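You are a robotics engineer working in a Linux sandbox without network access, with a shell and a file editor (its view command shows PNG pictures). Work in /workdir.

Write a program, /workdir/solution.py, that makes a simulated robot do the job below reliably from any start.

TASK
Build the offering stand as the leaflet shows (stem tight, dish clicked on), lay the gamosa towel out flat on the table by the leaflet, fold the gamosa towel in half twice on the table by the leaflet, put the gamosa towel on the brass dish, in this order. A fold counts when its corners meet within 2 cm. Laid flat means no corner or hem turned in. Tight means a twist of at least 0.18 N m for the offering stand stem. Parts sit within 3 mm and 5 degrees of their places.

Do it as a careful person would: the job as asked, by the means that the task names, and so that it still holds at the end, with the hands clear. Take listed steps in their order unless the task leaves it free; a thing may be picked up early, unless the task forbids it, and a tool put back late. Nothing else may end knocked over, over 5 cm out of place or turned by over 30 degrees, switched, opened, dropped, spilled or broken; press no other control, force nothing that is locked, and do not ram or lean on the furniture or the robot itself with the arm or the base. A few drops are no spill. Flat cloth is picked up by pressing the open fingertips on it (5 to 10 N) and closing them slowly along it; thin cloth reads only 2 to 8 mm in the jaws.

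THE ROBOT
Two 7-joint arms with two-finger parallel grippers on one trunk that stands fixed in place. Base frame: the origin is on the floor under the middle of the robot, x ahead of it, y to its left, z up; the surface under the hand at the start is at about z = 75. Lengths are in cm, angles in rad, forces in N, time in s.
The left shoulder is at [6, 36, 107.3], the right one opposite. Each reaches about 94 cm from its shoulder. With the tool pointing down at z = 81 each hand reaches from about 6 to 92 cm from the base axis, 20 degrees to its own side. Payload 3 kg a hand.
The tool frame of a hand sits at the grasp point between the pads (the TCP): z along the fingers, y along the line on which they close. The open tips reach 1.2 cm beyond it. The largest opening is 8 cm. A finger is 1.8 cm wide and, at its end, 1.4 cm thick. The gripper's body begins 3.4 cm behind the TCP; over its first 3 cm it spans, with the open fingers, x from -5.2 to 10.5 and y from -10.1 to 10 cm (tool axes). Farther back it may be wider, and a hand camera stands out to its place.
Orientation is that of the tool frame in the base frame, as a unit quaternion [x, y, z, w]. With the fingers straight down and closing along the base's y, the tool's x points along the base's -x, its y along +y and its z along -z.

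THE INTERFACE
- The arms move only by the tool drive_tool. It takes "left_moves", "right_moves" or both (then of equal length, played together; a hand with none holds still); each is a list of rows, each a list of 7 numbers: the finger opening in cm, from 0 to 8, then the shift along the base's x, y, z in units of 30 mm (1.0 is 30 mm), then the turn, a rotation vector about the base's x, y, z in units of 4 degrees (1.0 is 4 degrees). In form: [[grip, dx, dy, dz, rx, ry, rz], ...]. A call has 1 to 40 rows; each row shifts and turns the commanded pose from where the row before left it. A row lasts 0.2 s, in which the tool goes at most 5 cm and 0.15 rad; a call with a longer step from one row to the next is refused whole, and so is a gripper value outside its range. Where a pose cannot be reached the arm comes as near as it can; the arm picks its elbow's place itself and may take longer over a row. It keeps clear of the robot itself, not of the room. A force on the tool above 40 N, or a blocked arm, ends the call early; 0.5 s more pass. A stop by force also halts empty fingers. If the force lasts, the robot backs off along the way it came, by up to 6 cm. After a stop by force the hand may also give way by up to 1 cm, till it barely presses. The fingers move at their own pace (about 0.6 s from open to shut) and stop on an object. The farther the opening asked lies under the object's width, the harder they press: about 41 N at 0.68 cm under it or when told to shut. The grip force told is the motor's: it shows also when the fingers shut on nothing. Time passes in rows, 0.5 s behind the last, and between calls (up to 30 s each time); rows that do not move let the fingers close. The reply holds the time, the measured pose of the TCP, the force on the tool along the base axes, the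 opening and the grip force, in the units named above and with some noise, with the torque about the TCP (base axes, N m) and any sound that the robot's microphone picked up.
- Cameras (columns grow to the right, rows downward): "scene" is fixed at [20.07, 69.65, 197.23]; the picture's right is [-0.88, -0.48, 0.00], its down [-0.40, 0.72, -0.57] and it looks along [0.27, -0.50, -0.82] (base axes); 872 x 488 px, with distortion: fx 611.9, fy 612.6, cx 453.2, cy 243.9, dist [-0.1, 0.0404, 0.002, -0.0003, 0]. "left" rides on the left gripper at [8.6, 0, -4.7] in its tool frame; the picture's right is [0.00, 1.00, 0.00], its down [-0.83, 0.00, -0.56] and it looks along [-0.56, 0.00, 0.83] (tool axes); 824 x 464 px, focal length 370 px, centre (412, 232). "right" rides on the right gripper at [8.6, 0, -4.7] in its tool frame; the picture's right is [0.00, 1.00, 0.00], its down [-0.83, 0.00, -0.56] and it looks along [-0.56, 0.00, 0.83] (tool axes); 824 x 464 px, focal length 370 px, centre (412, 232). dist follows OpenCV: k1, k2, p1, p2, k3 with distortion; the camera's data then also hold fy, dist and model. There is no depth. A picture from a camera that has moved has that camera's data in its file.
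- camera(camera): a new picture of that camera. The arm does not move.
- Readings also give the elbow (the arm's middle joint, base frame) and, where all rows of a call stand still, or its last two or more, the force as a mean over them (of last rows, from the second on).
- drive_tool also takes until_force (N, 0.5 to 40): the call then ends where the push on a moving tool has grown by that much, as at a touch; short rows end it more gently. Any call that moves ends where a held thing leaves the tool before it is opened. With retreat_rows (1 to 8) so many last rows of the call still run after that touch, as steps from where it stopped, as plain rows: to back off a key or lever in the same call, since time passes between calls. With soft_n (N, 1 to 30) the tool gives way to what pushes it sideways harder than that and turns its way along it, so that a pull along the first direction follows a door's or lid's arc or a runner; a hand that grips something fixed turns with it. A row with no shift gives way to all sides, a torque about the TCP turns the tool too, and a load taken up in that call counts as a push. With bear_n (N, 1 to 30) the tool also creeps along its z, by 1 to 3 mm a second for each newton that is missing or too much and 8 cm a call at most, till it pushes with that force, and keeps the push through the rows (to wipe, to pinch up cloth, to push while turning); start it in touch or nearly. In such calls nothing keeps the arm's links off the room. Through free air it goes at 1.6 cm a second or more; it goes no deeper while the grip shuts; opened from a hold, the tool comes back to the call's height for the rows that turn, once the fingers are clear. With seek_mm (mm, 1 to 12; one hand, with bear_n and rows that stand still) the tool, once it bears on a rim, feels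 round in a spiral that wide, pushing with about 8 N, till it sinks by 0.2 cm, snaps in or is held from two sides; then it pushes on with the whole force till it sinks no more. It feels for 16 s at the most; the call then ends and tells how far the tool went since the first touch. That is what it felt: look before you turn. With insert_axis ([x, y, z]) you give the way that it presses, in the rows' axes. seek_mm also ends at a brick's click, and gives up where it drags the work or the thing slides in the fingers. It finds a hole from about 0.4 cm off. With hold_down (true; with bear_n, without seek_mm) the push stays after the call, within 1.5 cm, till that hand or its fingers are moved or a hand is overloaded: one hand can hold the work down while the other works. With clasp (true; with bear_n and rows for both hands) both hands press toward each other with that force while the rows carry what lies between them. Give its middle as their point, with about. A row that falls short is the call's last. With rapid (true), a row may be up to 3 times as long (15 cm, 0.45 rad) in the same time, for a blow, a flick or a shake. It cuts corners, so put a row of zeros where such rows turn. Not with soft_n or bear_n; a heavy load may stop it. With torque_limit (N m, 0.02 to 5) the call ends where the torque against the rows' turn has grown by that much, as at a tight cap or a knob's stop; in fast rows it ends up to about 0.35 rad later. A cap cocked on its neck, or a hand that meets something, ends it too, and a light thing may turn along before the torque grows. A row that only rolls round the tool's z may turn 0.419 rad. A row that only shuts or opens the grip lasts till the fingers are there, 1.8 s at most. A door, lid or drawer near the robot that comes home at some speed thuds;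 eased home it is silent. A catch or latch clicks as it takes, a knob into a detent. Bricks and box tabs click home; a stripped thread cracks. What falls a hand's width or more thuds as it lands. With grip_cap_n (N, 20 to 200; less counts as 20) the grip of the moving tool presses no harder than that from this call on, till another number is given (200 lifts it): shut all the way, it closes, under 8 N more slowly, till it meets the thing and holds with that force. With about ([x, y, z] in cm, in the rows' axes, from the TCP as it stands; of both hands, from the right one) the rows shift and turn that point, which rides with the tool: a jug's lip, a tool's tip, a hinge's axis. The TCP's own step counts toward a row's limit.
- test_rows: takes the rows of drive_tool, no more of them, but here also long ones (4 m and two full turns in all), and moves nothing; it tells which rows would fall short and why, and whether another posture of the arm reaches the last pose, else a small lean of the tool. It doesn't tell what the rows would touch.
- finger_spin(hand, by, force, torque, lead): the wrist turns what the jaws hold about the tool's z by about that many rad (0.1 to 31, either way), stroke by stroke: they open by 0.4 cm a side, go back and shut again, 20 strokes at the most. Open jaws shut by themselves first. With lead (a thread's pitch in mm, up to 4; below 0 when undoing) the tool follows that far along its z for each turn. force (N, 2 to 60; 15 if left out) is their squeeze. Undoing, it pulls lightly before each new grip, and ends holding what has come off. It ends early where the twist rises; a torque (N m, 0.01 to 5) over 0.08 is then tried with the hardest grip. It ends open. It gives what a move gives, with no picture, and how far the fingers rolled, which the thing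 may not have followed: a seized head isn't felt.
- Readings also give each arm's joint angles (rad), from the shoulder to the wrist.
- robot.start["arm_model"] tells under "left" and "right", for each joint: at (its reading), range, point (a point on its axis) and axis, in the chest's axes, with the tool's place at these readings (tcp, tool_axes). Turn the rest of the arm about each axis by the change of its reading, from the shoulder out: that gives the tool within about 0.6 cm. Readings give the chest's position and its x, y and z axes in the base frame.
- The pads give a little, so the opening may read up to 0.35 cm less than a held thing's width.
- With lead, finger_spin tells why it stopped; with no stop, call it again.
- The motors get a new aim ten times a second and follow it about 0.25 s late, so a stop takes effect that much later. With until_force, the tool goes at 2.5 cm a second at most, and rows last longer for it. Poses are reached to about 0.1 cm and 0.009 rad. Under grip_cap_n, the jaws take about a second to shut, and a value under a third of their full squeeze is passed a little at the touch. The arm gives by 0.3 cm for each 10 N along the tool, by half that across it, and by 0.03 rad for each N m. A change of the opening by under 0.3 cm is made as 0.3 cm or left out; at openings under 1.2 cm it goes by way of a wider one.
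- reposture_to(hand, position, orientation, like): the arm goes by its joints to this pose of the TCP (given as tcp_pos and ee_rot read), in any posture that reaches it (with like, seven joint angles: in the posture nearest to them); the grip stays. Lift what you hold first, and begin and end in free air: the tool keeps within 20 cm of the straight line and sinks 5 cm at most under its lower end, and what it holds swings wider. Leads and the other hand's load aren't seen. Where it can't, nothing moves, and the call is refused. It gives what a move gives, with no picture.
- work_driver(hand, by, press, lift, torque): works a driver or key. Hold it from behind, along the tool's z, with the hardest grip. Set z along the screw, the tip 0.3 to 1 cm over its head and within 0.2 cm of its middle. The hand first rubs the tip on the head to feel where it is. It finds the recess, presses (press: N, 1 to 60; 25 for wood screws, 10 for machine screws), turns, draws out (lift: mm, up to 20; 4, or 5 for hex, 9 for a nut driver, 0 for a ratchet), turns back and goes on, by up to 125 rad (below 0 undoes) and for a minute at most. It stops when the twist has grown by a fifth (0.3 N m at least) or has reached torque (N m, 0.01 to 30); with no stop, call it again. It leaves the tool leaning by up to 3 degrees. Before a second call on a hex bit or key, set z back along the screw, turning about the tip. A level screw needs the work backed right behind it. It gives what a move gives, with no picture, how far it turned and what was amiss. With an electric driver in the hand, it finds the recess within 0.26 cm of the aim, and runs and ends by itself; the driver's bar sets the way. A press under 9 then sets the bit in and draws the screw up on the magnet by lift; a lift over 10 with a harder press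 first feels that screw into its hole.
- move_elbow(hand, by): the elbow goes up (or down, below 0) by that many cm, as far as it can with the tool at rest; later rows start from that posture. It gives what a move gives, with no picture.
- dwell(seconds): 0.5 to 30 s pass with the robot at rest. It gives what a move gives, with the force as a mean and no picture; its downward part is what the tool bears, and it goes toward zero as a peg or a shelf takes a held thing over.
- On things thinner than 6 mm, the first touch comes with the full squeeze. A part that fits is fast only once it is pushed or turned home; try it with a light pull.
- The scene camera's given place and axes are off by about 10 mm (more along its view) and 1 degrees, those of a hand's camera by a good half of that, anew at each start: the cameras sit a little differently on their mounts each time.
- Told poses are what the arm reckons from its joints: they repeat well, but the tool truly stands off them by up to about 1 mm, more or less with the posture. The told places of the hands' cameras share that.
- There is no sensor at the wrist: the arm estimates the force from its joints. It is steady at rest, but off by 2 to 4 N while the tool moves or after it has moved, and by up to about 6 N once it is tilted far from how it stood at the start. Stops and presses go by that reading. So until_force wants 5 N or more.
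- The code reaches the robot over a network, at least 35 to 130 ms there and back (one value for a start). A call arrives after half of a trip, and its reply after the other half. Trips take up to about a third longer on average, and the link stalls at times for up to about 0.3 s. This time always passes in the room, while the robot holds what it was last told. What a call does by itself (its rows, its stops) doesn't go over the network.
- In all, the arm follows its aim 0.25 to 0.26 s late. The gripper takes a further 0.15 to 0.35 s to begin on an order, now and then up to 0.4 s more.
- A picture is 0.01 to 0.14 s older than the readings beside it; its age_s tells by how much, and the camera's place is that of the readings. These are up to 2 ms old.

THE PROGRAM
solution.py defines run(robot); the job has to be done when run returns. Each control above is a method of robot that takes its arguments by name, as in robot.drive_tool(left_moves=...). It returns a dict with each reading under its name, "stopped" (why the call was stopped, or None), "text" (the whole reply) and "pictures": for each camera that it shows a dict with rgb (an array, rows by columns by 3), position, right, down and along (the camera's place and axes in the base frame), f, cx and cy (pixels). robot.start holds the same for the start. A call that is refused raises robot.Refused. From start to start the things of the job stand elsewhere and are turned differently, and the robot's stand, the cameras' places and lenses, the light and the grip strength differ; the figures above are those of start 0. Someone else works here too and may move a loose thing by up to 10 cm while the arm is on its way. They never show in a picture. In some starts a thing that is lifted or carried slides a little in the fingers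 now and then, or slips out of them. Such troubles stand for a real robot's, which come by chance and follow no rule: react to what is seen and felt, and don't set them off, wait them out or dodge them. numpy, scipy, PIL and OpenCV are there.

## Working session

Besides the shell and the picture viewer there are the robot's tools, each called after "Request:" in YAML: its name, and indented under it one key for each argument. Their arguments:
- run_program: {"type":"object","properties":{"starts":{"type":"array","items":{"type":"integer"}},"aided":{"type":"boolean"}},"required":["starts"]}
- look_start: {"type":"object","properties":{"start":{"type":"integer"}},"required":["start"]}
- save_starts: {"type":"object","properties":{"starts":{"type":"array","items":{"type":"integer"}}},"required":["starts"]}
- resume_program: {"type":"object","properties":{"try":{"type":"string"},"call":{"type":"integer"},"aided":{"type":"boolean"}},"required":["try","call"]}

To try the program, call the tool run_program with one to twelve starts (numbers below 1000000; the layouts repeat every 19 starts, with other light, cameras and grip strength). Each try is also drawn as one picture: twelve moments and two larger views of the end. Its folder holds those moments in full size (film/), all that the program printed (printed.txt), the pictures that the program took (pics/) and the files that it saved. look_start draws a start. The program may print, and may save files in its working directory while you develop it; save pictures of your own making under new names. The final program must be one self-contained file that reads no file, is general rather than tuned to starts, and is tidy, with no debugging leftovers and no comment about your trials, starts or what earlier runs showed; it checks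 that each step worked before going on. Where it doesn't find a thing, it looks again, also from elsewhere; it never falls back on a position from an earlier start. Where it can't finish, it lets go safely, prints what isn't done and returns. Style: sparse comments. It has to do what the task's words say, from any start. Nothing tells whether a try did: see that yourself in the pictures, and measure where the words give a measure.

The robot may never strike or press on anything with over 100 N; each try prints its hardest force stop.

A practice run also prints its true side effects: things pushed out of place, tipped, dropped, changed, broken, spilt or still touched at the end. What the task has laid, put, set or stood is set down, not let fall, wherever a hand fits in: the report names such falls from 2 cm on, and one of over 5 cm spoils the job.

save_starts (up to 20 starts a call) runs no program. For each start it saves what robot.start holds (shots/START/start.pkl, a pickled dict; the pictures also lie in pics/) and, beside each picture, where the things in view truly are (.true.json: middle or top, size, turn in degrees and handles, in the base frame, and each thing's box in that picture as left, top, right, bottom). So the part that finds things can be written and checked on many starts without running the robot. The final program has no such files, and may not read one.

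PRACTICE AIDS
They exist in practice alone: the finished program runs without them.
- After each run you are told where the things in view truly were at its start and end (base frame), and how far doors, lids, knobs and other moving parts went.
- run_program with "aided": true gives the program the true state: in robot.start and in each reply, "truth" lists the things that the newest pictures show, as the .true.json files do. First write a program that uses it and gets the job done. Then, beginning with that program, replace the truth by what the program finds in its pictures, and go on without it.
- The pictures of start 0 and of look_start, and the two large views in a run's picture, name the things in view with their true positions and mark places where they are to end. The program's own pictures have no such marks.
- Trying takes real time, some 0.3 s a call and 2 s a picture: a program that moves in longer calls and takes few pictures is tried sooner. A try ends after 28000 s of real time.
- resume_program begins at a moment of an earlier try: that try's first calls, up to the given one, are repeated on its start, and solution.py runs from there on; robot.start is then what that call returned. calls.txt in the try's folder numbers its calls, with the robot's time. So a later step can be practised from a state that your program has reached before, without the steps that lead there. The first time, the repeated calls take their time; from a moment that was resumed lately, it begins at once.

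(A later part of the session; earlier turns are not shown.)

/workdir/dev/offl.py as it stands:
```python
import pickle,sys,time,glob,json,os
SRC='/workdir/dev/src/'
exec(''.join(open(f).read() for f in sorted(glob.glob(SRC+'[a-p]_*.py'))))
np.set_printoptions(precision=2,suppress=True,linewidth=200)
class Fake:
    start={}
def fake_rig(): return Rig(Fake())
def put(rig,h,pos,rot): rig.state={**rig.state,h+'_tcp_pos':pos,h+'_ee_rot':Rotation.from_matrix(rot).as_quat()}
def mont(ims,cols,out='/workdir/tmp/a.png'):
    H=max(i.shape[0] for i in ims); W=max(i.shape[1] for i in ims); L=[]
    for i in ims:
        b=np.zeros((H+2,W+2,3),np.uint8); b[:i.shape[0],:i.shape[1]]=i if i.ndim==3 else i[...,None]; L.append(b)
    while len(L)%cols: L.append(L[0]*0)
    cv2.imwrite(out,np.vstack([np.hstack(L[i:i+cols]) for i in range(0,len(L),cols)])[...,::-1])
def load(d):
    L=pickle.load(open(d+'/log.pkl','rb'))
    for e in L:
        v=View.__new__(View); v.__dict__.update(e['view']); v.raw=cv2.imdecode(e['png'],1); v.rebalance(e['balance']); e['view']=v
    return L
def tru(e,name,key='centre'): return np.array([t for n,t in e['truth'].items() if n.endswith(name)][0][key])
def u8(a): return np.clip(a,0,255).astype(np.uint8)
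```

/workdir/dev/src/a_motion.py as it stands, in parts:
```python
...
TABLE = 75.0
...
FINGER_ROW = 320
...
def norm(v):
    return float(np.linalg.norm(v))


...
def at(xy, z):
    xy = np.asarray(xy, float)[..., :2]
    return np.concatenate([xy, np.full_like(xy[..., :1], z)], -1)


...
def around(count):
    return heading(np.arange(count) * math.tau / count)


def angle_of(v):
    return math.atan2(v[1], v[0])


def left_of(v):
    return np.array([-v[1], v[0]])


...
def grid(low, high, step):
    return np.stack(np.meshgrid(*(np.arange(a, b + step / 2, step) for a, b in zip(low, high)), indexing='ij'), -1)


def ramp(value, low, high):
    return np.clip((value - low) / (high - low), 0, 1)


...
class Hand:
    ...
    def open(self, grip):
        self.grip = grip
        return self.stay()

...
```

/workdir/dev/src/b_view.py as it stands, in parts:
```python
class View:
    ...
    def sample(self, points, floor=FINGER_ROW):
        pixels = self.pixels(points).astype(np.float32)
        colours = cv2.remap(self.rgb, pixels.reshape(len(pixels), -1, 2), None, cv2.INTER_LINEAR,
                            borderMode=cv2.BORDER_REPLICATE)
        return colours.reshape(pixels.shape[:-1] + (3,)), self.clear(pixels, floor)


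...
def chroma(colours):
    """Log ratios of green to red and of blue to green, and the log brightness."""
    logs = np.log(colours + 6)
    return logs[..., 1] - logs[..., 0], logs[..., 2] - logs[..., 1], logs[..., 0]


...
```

View /workdir/tmp/a.png

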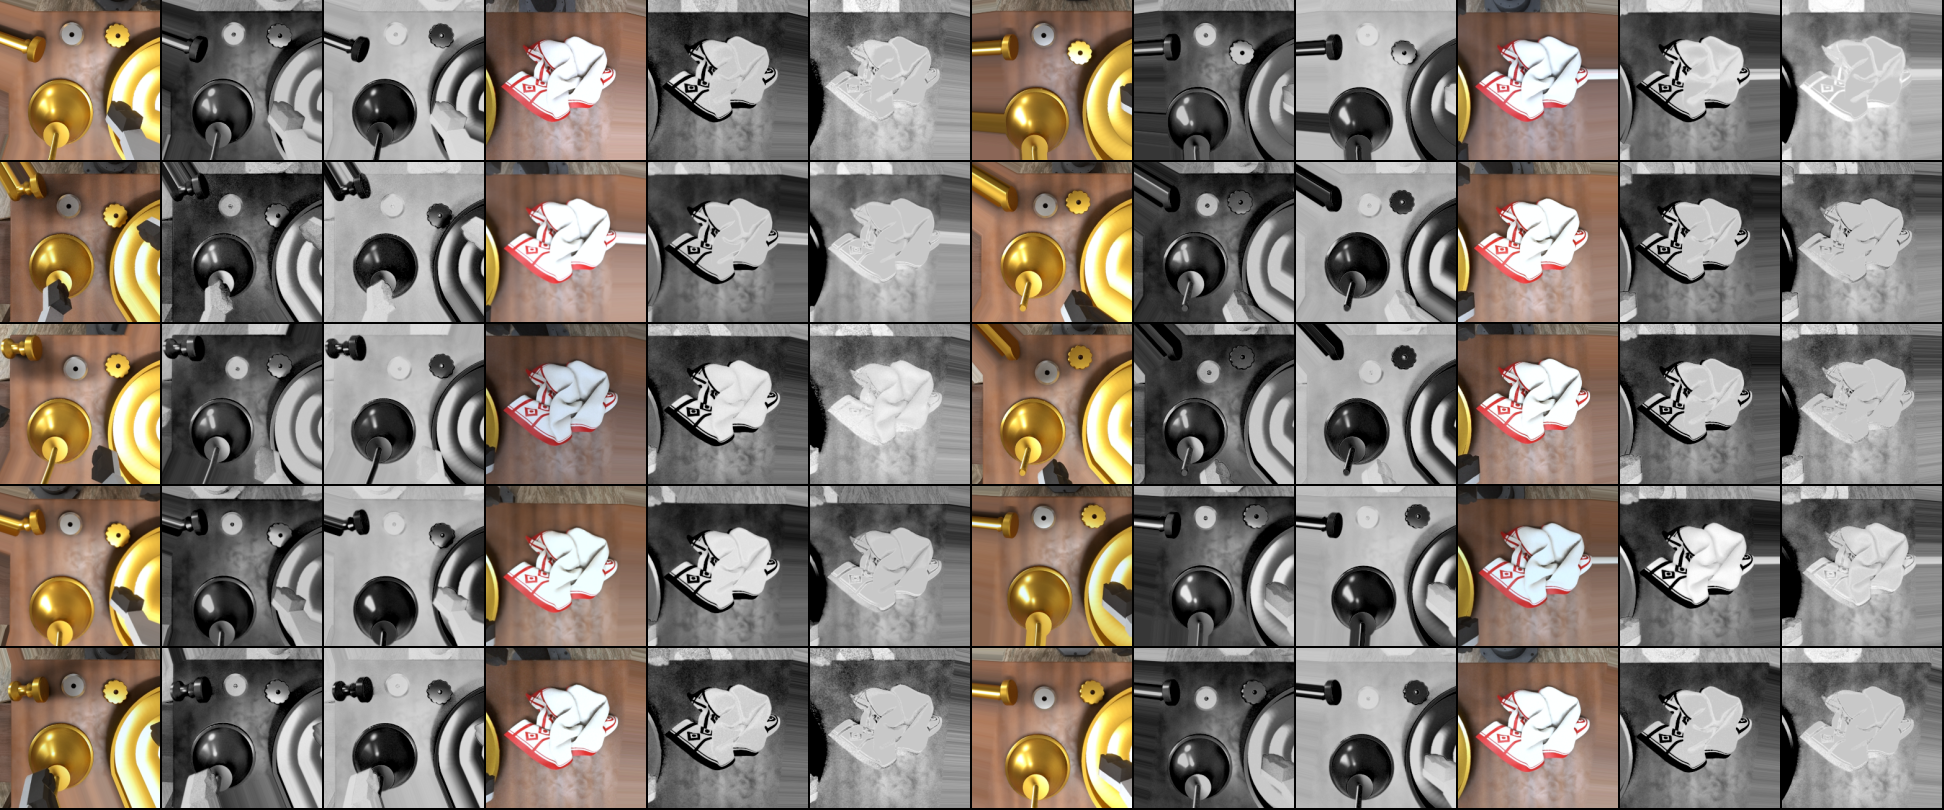

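```bash
cd /workdir/dev; cat > t_rz.py <<'EOF'
exec(open('offl.py').read())
Ls=[load(d) for d in sorted(glob.glob('../runs/048*'))[:6]]
def contrast(v,c,rs,z,n=48):
    D=at(around(n),0); px=norm(v.eye-at(c,z))/v.focal
    P=at(c,z)+rs[:,None,None]*D
    a,ok=v.sample(P-D*.8*px); b,_=v.sample(P+D*.8*px)
    return (np.tanh(np.linalg.norm(np.log(a+8)-np.log(b+8),axis=-1)/.3)*ok).sum(1),ok.sum(1)
ims=[]
for name,R,H,st in (('foot',9,12,.04),('ring',3.5,2.5,.02),('collar',3.5,3,.02),('dish',17,5,.04)):
    rs=np.arange(0.1,R,st); zs=np.arange(0,H,st*2); S=np.zeros((len(zs),len(rs))); N=S+1
    for L in Ls:
        for e in L[10:]:
            if e['hand']!='right': continue
            c=tru(e,name)
            for i,z in enumerate(zs):
                s,n=contrast(e['view'],c,rs,75+z); S[i]+=s; N[i]+=n
    S/=N; mx=cv2.dilate(S,np.ones((15,7)))
    print(name,[(round(rs[j],2),round(zs[i],2),round(S[i,j],2)) for i,j in zip(*np.nonzero((S==mx)&(S>.15)))])
    ims.append(cv2.resize(u8(S[::-1]*300),None,fx=2,fy=4))
mont(ims,2)
EOF
python3 t_rz.py | sed 's/np.float64//g'
```

```text
foot [((7.14), (0.0), (0.59)), ((4.14), (0.4), (0.2)), ((7.46), (0.72), (0.79)), ((6.74), (1.2), (0.72)), ((2.86), (1.36), (0.35)), ((1.66), (1.52), (0.27)), ((7.14), (1.92), (0.57)), ((0.5), (3.76), (0.49)), ((8.86), (4.08), (0.2)), ((4.3), (4.24), (0.17)), ((1.18), (4.64), (0.3)), ((8.74), (5.12), (0.19)), ((8.98), (5.76), (0.2)), ((8.3), (6.16), (0.18)), ((7.98), (6.24), (0.18)), ((2.34), (6.56), (0.79)), ((0.46), (6.64), (0.71)), ((7.66), (6.72), (0.18)), ((8.94), (6.88), (0.21)), ((7.46), (7.04), (0.18)), ((8.02), (7.84), (0.18)), ((0.5), (8.0), (0.71)), ((8.98), (8.0), (0.2)), ((5.14), (8.24), (0.36)), ((7.18), (8.4), (0.18)), ((7.66), (8.8), (0.17)), ((8.82), (8.8), (0.2)), ((4.14), (8.96),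 (0.28)), ((6.66), (8.96), (0.18)), ((8.02), (9.28), (0.18)), ((8.98), (9.28), (0.2)), ((6.46), (9.52), (0.18)), ((1.46), (9.6), (0.2)), ((0.46), (9.76), (0.7)), ((4.78), (9.84), (0.38)), ((2.78), (10.24), (0.23)), ((6.14), (10.32), (0.18)), ((1.22), (10.56), (0.21)), ((3.46), (10.64), (0.25)), ((0.42), (10.8), (0.7)), ((1.9), (10.8), (0.39)), ((2.94), (10.88), (0.24)), ((6.7), (10.88), (0.19)), ((6.3), (11.28), (0.19)), ((8.46), (11.52), (0.18)), ((6.54), (11.6), (0.19)), ((5.98), (11.68), (0.18)), ((2.54), (11.84), (0.24)), ((3.02), (11.84), (0.25)), ((4.38), (11.92), (0.36)), ((7.26), (11.92), (0.2)), ((7.74), (11.92), (0.21))]
ring [((2.72), (0.8), (0.81)), ((0.5), (1.12), (0.89))]
collar [((2.5), (0.2), (0.42)), ((0.16), (1.32), (0.69)), ((2.7), (1.36), (0.64)), ((0.48), (2.04), (0.86)), ((2.2), (2.08), (0.51))]
dish [((11.22), (0.0), (0.24)), ((10.98), (0.08), (0.23)), ((15.1), (0.08), (0.65)), ((0.86), (0.4), (0.19)), ((4.94), (1.12), (0.79)), ((9.9), (1.2), (0.79)), ((0.18), (1.36), (0.21)), ((14.5), (1.6), (0.74)), ((6.5), (1.76), (0.33)), ((8.78), (2.0), (0.16)), ((15.82), (2.16), (0.75)), ((0.78), (2.24), (0.18)), ((8.18), (2.56), (0.16)), ((8.46), (2.64), (0.15)), ((6.22), (2.8), (0.35)), ((0.18), (3.04), (0.2)), ((16.26), (3.44), (0.82)), ((12.46), (3.52), (0.15)), ((15.26), (3.52), (0.84)), ((4.58), (4.0), (0.63)), ((0.18), (4.08), (0.2)), ((4.5), (4.64), (0.64)), ((7.78), (4.64), (0.16)), ((9.1), (4.64), (0.64)), ((5.98), (4.72), (0.33)), ((13.34), (4.72), (0.56)), ((12.02), (4.8), (0.16)), ((0.74), (4.88), (0.18)), ((9.86), (4.88), (0.26)), ((12.3), (4.88), (0.15)), ((15.62), (4.88), (0.72)), ((0.14), (4.96), (0.2)), ((1.14), (4.96), (0.18)), ((8.1), (4.96), (0.17))]
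```

View /workdir/tmp/a.png

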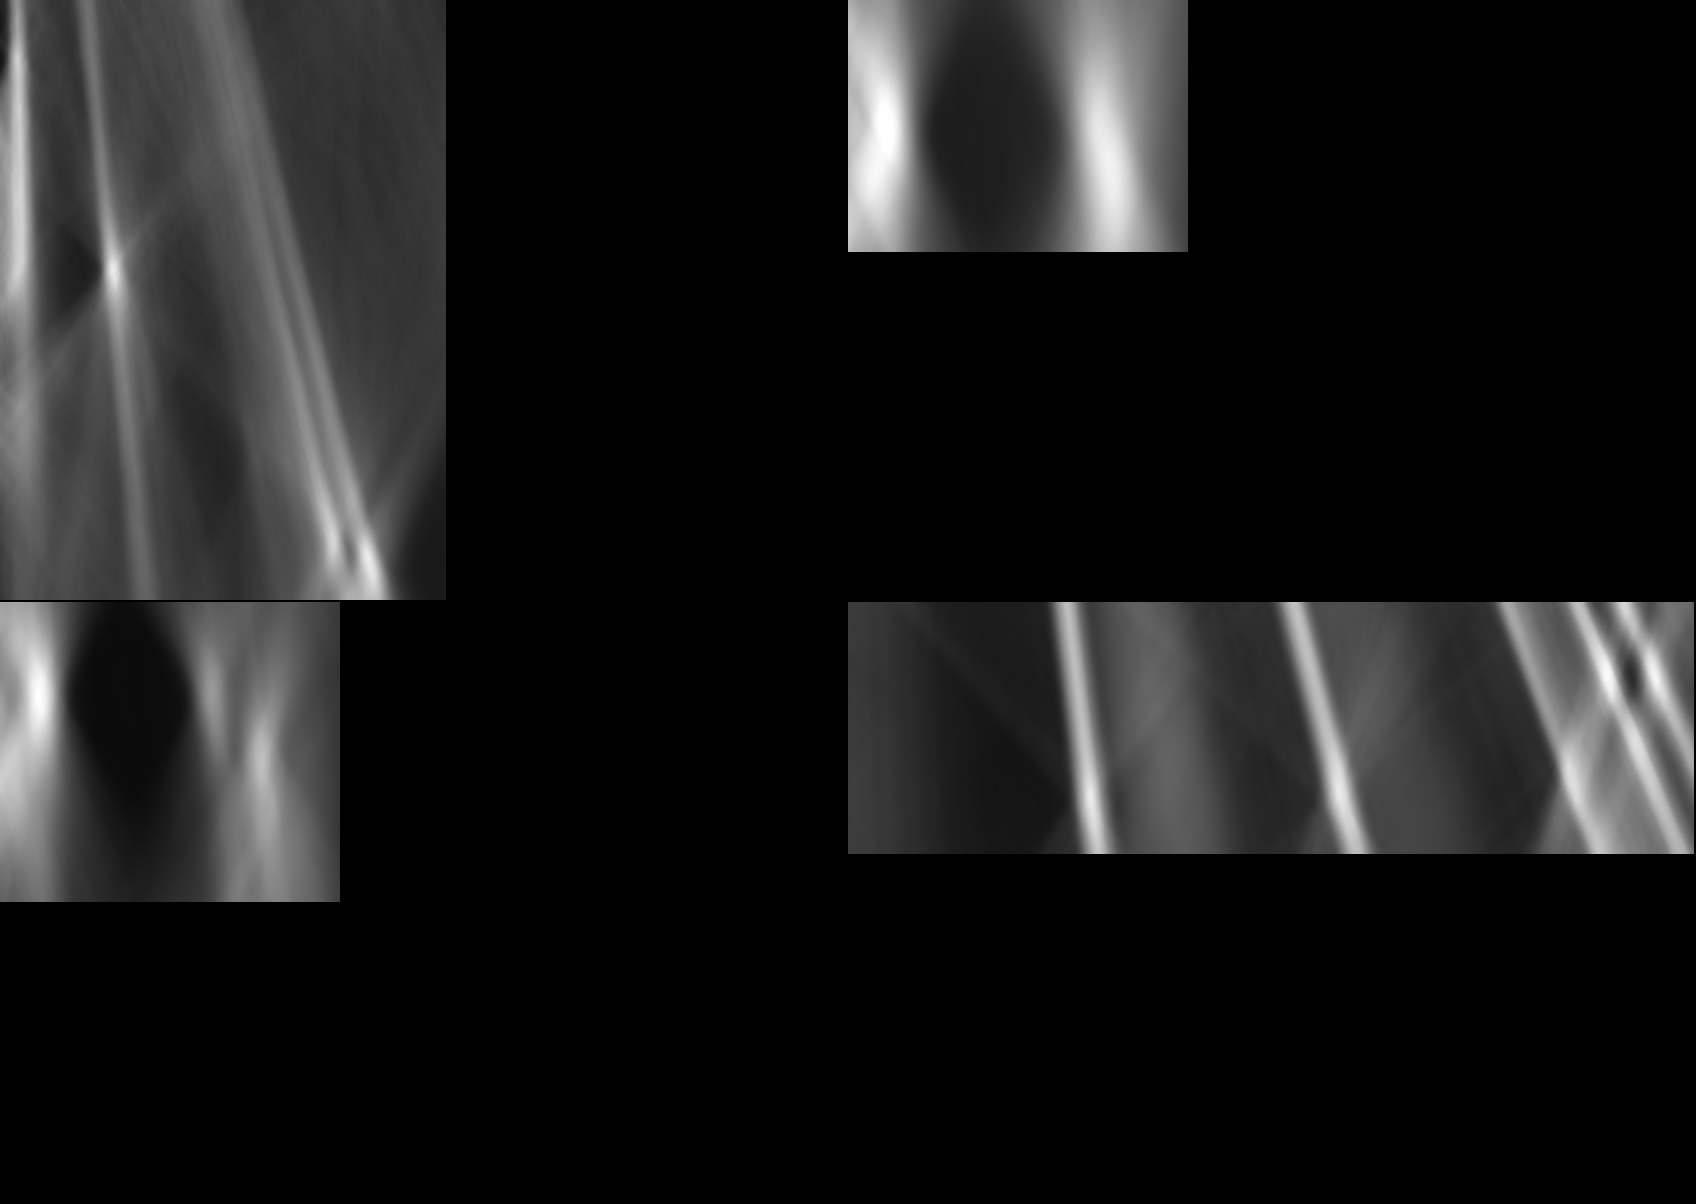

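```bash
cd /workdir/dev; cat > t_st.py <<'EOF'
exec(open('offl.py').read())
ims=[]
for d in sorted(glob.glob('../runs/048*')):
    for e in load(d):
        if e.get('tag')=='stem':
            c=tru(e,'stem'); col,ok=e['view'].sample(at(grid((-5,-5),(5,5),.03)+c[:2],77.4),464); a=u8(col)
            for k in range(0,334,33): a[k,::4]=255; a[::4,k]=255
            ims.append(a)
mont(ims,5)
EOF
python3 t_st.py
```

```text
(no output)
```

View /workdir/tmp/a.png

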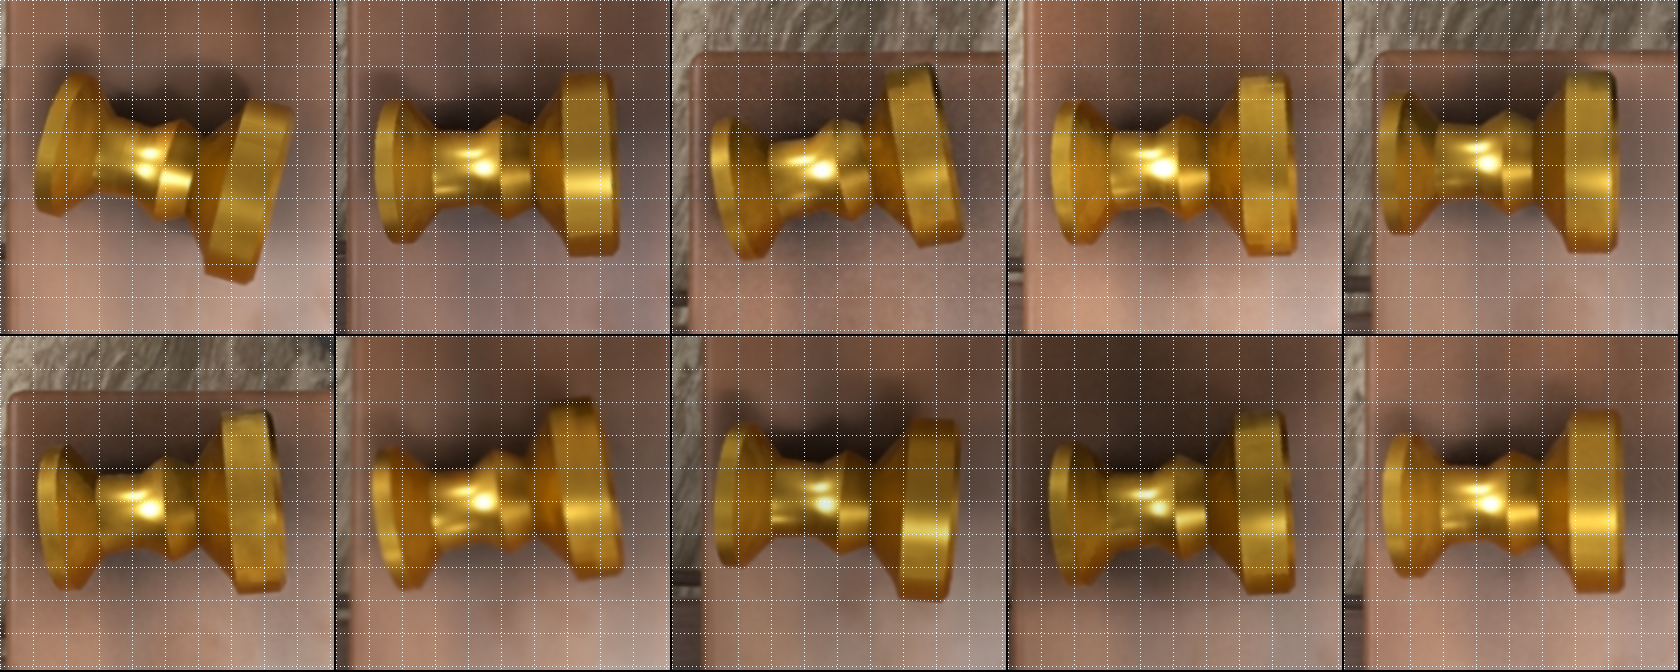

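```bash
cd /workdir/dev; cat > src/d_parts.py <<'EOF'


def brass(colours):
    green, blue, _ = chroma(colours)
    return np.maximum(ramp(green - blue, 0.1, 0.3), ramp(colours[..., :2].min(-1), 240, 252))


def silver(colours):
    green, blue, _ = chroma(colours)
    return ramp(green, -0.2, -0.02) * ramp(green - blue, 0.25, 0.1)


class Part:
    """A part of the stand: its circles as (radius, height), and where it was seen last."""

    def __init__(self, name, stuff, rims, bulk):
        self.name, self.stuff, self.rims, self.bulk = name, stuff, rims, bulk
        self.radius, self.level = rims[0]
        self.place = self.axis = None

    def outlines(self):
        yield None, self.radius * around(48), self.level


class Stem(Part):
    PROFILE = np.array([(-3.7, 0), (-3.55, 1.3), (-3.2, 2.15), (-2.7, 2.15), (-1.8, 1.15), (-0.6, 1.15), (0.2, 1.5),
                        (0.9, 1.2), (1.3, 1.4), (1.95, 2.7), (3.4, 2.7), (3.55, 0)])

    def outlines(self):
        """Standing, or lying with its head toward some side."""
        yield from super().outlines()
        outline = np.vstack([self.PROFILE, self.PROFILE[::-1] * [1, -1]])
        for axis in around(120):
            yield axis, outline @ [axis, left_of(axis)], 2.4


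def mosaic(views, stuff, points, z):
    """How much of a stuff the views show at the points, steep sight lines counting most, and where any of them sees."""
    total, weights = 0.0, 1e-9
    for view in views:
        colours, clear = view.sample(at(points, z))
        weight = clear * (1 + ((points - view.eye[:2]) ** 2).sum(-1) / (view.eye[2] - z) ** 2) ** -6.0
        total, weights = total + weight * stuff(colours), weights + weight
    return (total / weights).astype(np.float32), (weights > 1e-5).astype(np.float32)


def spot_part(views, part, others, low, high, step):
    """The best match of the part's outline in a box of the table: score, place and, if it lies, the way to its head."""
    margin = part.radius + 2.5
    points = grid(np.subtract(low, margin), np.add(high, margin), step)
    allowed = np.all((points >= low) & (points <= high), -1)
    for other in others:
        allowed &= np.linalg.norm(points - other.place, axis=-1) > other.bulk + part.bulk - 0.8
    maps, best, half = {}, (-1.0, None, None), round(margin / step)
    for axis, outline, level in part.outlines():
        if level not in maps:
            maps[level] = mosaic(views, part.stuff, points, TABLE + level)
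        amount, seen = maps[level]
        inside = np.zeros((2 * half + 1,) * 2, np.uint8)
        cv2.fillPoly(inside, [np.round((outline[:, ::-1] / step + half) * 16).astype(np.int32)], 1, shift=4)
        band = cv2.getStructuringElement(cv2.MORPH_ELLIPSE, (2 * round((0.8 + part.radius / 16) / step) + 1,) * 2)
        score = np.where(allowed, 0.0, -9.0)
        for sign, area in ((1, inside - cv2.erode(inside, band)), (-1, cv2.dilate(inside, band) - inside)):
            kernel = area / np.float32(area.sum())
            cover = cv2.filter2D(seen, -1, kernel, borderType=cv2.BORDER_CONSTANT)
            score += sign * cv2.filter2D(amount, -1, kernel, borderType=cv2.BORDER_CONSTANT) / np.maximum(cover, 0.1) - 9 * (cover < 0.6)
        index = np.unravel_index(score.argmax(), score.shape)
        if score[index] > best[0]:
            best = float(score[index]), points[index], axis
    return best


def rim_strength(view, rims, bases, axes=np.eye(3), floor=FINGER_ROW, blur=0.8):
    """For each base point: the mean contrast across circles about it, as far as they are in sight."""
    spokes = at(around(56), 0) @ axes.T
    total, count = 0.0, 0.0
    for radius, height in rims:
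        points = bases[:, None] + height * axes[:, 2] + radius * spokes
        across = spokes * blur * np.linalg.norm(points - view.eye, axis=-1, keepdims=True) / view.focal
        (inner, clear), (outer, _) = view.sample(points - across, floor), view.sample(points + across, floor)
        contrast = np.tanh(np.linalg.norm(np.log((inner + 8) / (outer + 8)), axis=-1) / 0.4)
        total, count = total + (contrast * clear).sum(1), count + clear.sum(1)
    return total / np.maximum(count, 15 * len(rims))


def fit_rims(view, rims, base, reach, axes=np.eye(3), floor=FINGER_ROW):
    """Shifts a base point in its plane till the circles about it lie on edges."""
    for span, step, blur in ((reach, reach / 12, 1.5), (reach / 8, reach / 48, 0.8)):
        bases = base + at(grid((-span, -span), (span, span), step), 0).reshape(-1, 3) @ axes.T
        strength = rim_strength(view, rims, bases, axes, floor, blur)
        base = bases[strength.argmax()]
    return base, float(strength.max())
EOF
cat > t_parts.py <<'EOF'
exec(open('offl.py').read())
def parts():
    return dict(dish=Part('dish',brass,[(16.26,3.45),(15.26,3.5),(9.9,1.2),(4.95,1.15)],13.5),foot=Part('foot',brass,[(7.48,.65),(6.75,1.2)],7.5),
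      collar=Part('collar',silver,[(2.7,1.3),(0.5,2.0)],2.7),stem=Stem('stem',brass,[(2.7,6.4)],2.7),ring=Part('ring',brass,[(2.7,.9),(.52,1.2)],2.7))
for d in sorted(glob.glob('../runs/048*')):
    L=load(d); V=[e['view'] for e in L[:10]]; P=parts(); done=[]; print(d[-3:],end=' ')
    t=time.time()
    for n,p in P.items():
        s,p.place,p.axis=spot_part(V,p,done,(0,-42),(38,42),.25); done.append(p)
        print(n[:2],'%.2f %.1f'%(s,norm(p.place-tru(L[-1],n)[:2])),end=' | ')
    print('%.1fs'%(time.time()-t),end='\n      ')
    for e in L:
        n=e.get('tag')
        if n in P:
            p=P[n]; t=time.time(); s,pl,ax=spot_part([e['view']],p,[o for o in done if o is not p],p.place-8,p.place+8,.12 if p.radius<4 else .25)
            if ax is None: b,st=fit_rims(e['view'],p.rims,at(pl,75),.7); pl=b[:2]
            else: st=math.degrees(angle_of(ax))
            print(n[:2],'%.2f %.2f'%(s,st),pl-tru(e,n)[:2],end=' | ')
    print()
EOF
python3 t_parts.py
```

```text
100 di 0.74 0.3 | fo 0.87 0.1 | co 0.64 0.2 | st 0.67 0.2 | ri 0.77 0.2 | 2.0s
      fo 0.89 0.90 [-0.02 -0.03] | st 0.92 75.00 [-0.05 -0.2 ] | co 0.61 0.81 [ 0.05 -0.03] | ri 0.80 0.90 [-0.04 -0.02] | di 0.93 0.94 [0.01 0.04] | 
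101 di 0.74 0.3 | fo 0.89 0.2 | co 0.62 0.2 | st 0.79 0.2 | ri 0.68 0.3 | 1.8s
      fo 0.91 0.88 [ 0.11 -0.02] | st 0.91 93.00 [ 0.03 -0.15] | co 0.64 0.78 [0.02 0.01] | ri 0.80 0.91 [ 0.07 -0.04] | di 0.87 0.94 [0.14 0.04] | 
102 di 0.76 0.0 | fo 0.86 0.2 | co 0.58 0.1 | st 0.75 0.2 | ri 0.60 0.1 | 1.9s
      fo 0.87 0.89 [ 0.13 -0.02] | st 0.91 99.00 [ 0.17 -0.15] | co 0.50 0.88 [0.14 0.08] | ri 0.62 0.79 [0.06 0.08] | di 0.92 0.93 [0.1  0.04] | 
103 di 0.80 0.3 | fo 0.88 0.2 | co 0.63 0.1 | st 0.78 0.2 | ri 0.86 0.4 | 1.8s
      fo 0.89 0.87 [0.08 0.16] | st 0.92 93.00 [0.05 0.03] | co 0.56 0.85 [0.01 0.12] | ri 0.92 0.86 [-0.01  0.24] | di 0.94 0.93 [0.05 0.26] | 
104 di 0.78 0.3 | fo 0.85 0.3 | co 0.63 0.3 | st 0.72 0.3 | ri 0.69 0.3 | 1.9s
      fo 0.87 0.87 [-0.05 -0.12] | st 0.89 90.00 [-0.25 -0.32] | co 0.63 0.81 [-0.05 -0.18] | ri 0.68 0.88 [-0.12 -0.12] | di 0.87 0.94 [-0.05  0.01] | 
105 di 0.81 0.3 | fo 0.87 0.3 | co 0.61 0.2 | st 0.78 0.4 | ri 0.88 0.3 | 2.0s
      fo 0.92 0.89 [0.1  0.07] | st 0.92 96.00 [ 0.18 -0.08] | co 0.52 0.87 [0.32 0.12] | ri 0.93 0.88 [ 0.18 -0.01] | di 0.92 0.94 [0.13 0.02] | 
106 di 0.81 0.4 | fo 0.87 0.2 | co 0.55 0.1 | st 0.81 0.4 | ri 0.64 0.2 | 1.9s
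      fo 0.87 0.83 [ 0.   -0.07] | st 0.92 99.00 [-0.02 -0.22] | co 0.53 0.78 [-0.06 -0.05] | ri 0.67 0.87 [-0.01 -0.1 ] | di 0.87 0.92 [ 0.02 -0.01] | 
108 di 0.77 0.3 | fo 0.88 0.1 | co 0.61 0.2 | st 0.82 0.2 | ri 0.58 0.1 | 1.8s
      fo 0.86 0.88 [0.05 0.18] | st 0.91 87.00 [-0.1  -0.03] | co 0.63 0.78 [-0.06  0.11] | ri 0.91 0.89 [-0.07  0.09] | di 0.85 0.95 [-0.02  0.13] | 
110 di 0.68 0.0 | fo 0.85 0.0 | co 0.65 0.2 | st 0.70 0.2 | ri 0.72 0.1 | 1.9s
      fo 0.88 0.90 [-0.02  0.2 ] | st 0.92 93.00 [ 0.12 -0.03] | co 0.59 0.83 [0.11 0.16] | ri 0.71 0.87 [0.16 0.02] | di 0.90 0.94 [0.08 0.15] | 
114 di 0.72 0.3 | fo 0.87 0.1 | co 0.61 0.1 | st 0.80 0.3 | ri 0.55 0.1 | 1.9s
      fo 0.89 0.87 [ 0.01 -0.01] | st 0.89 93.00 [-0.03 -0.2 ] | co 0.61 0.75 [-0.04  0.06] | ri 0.69 0.88 [-0.05  0.05] | di 0.80 0.93 [0.02 0.14] | 
```

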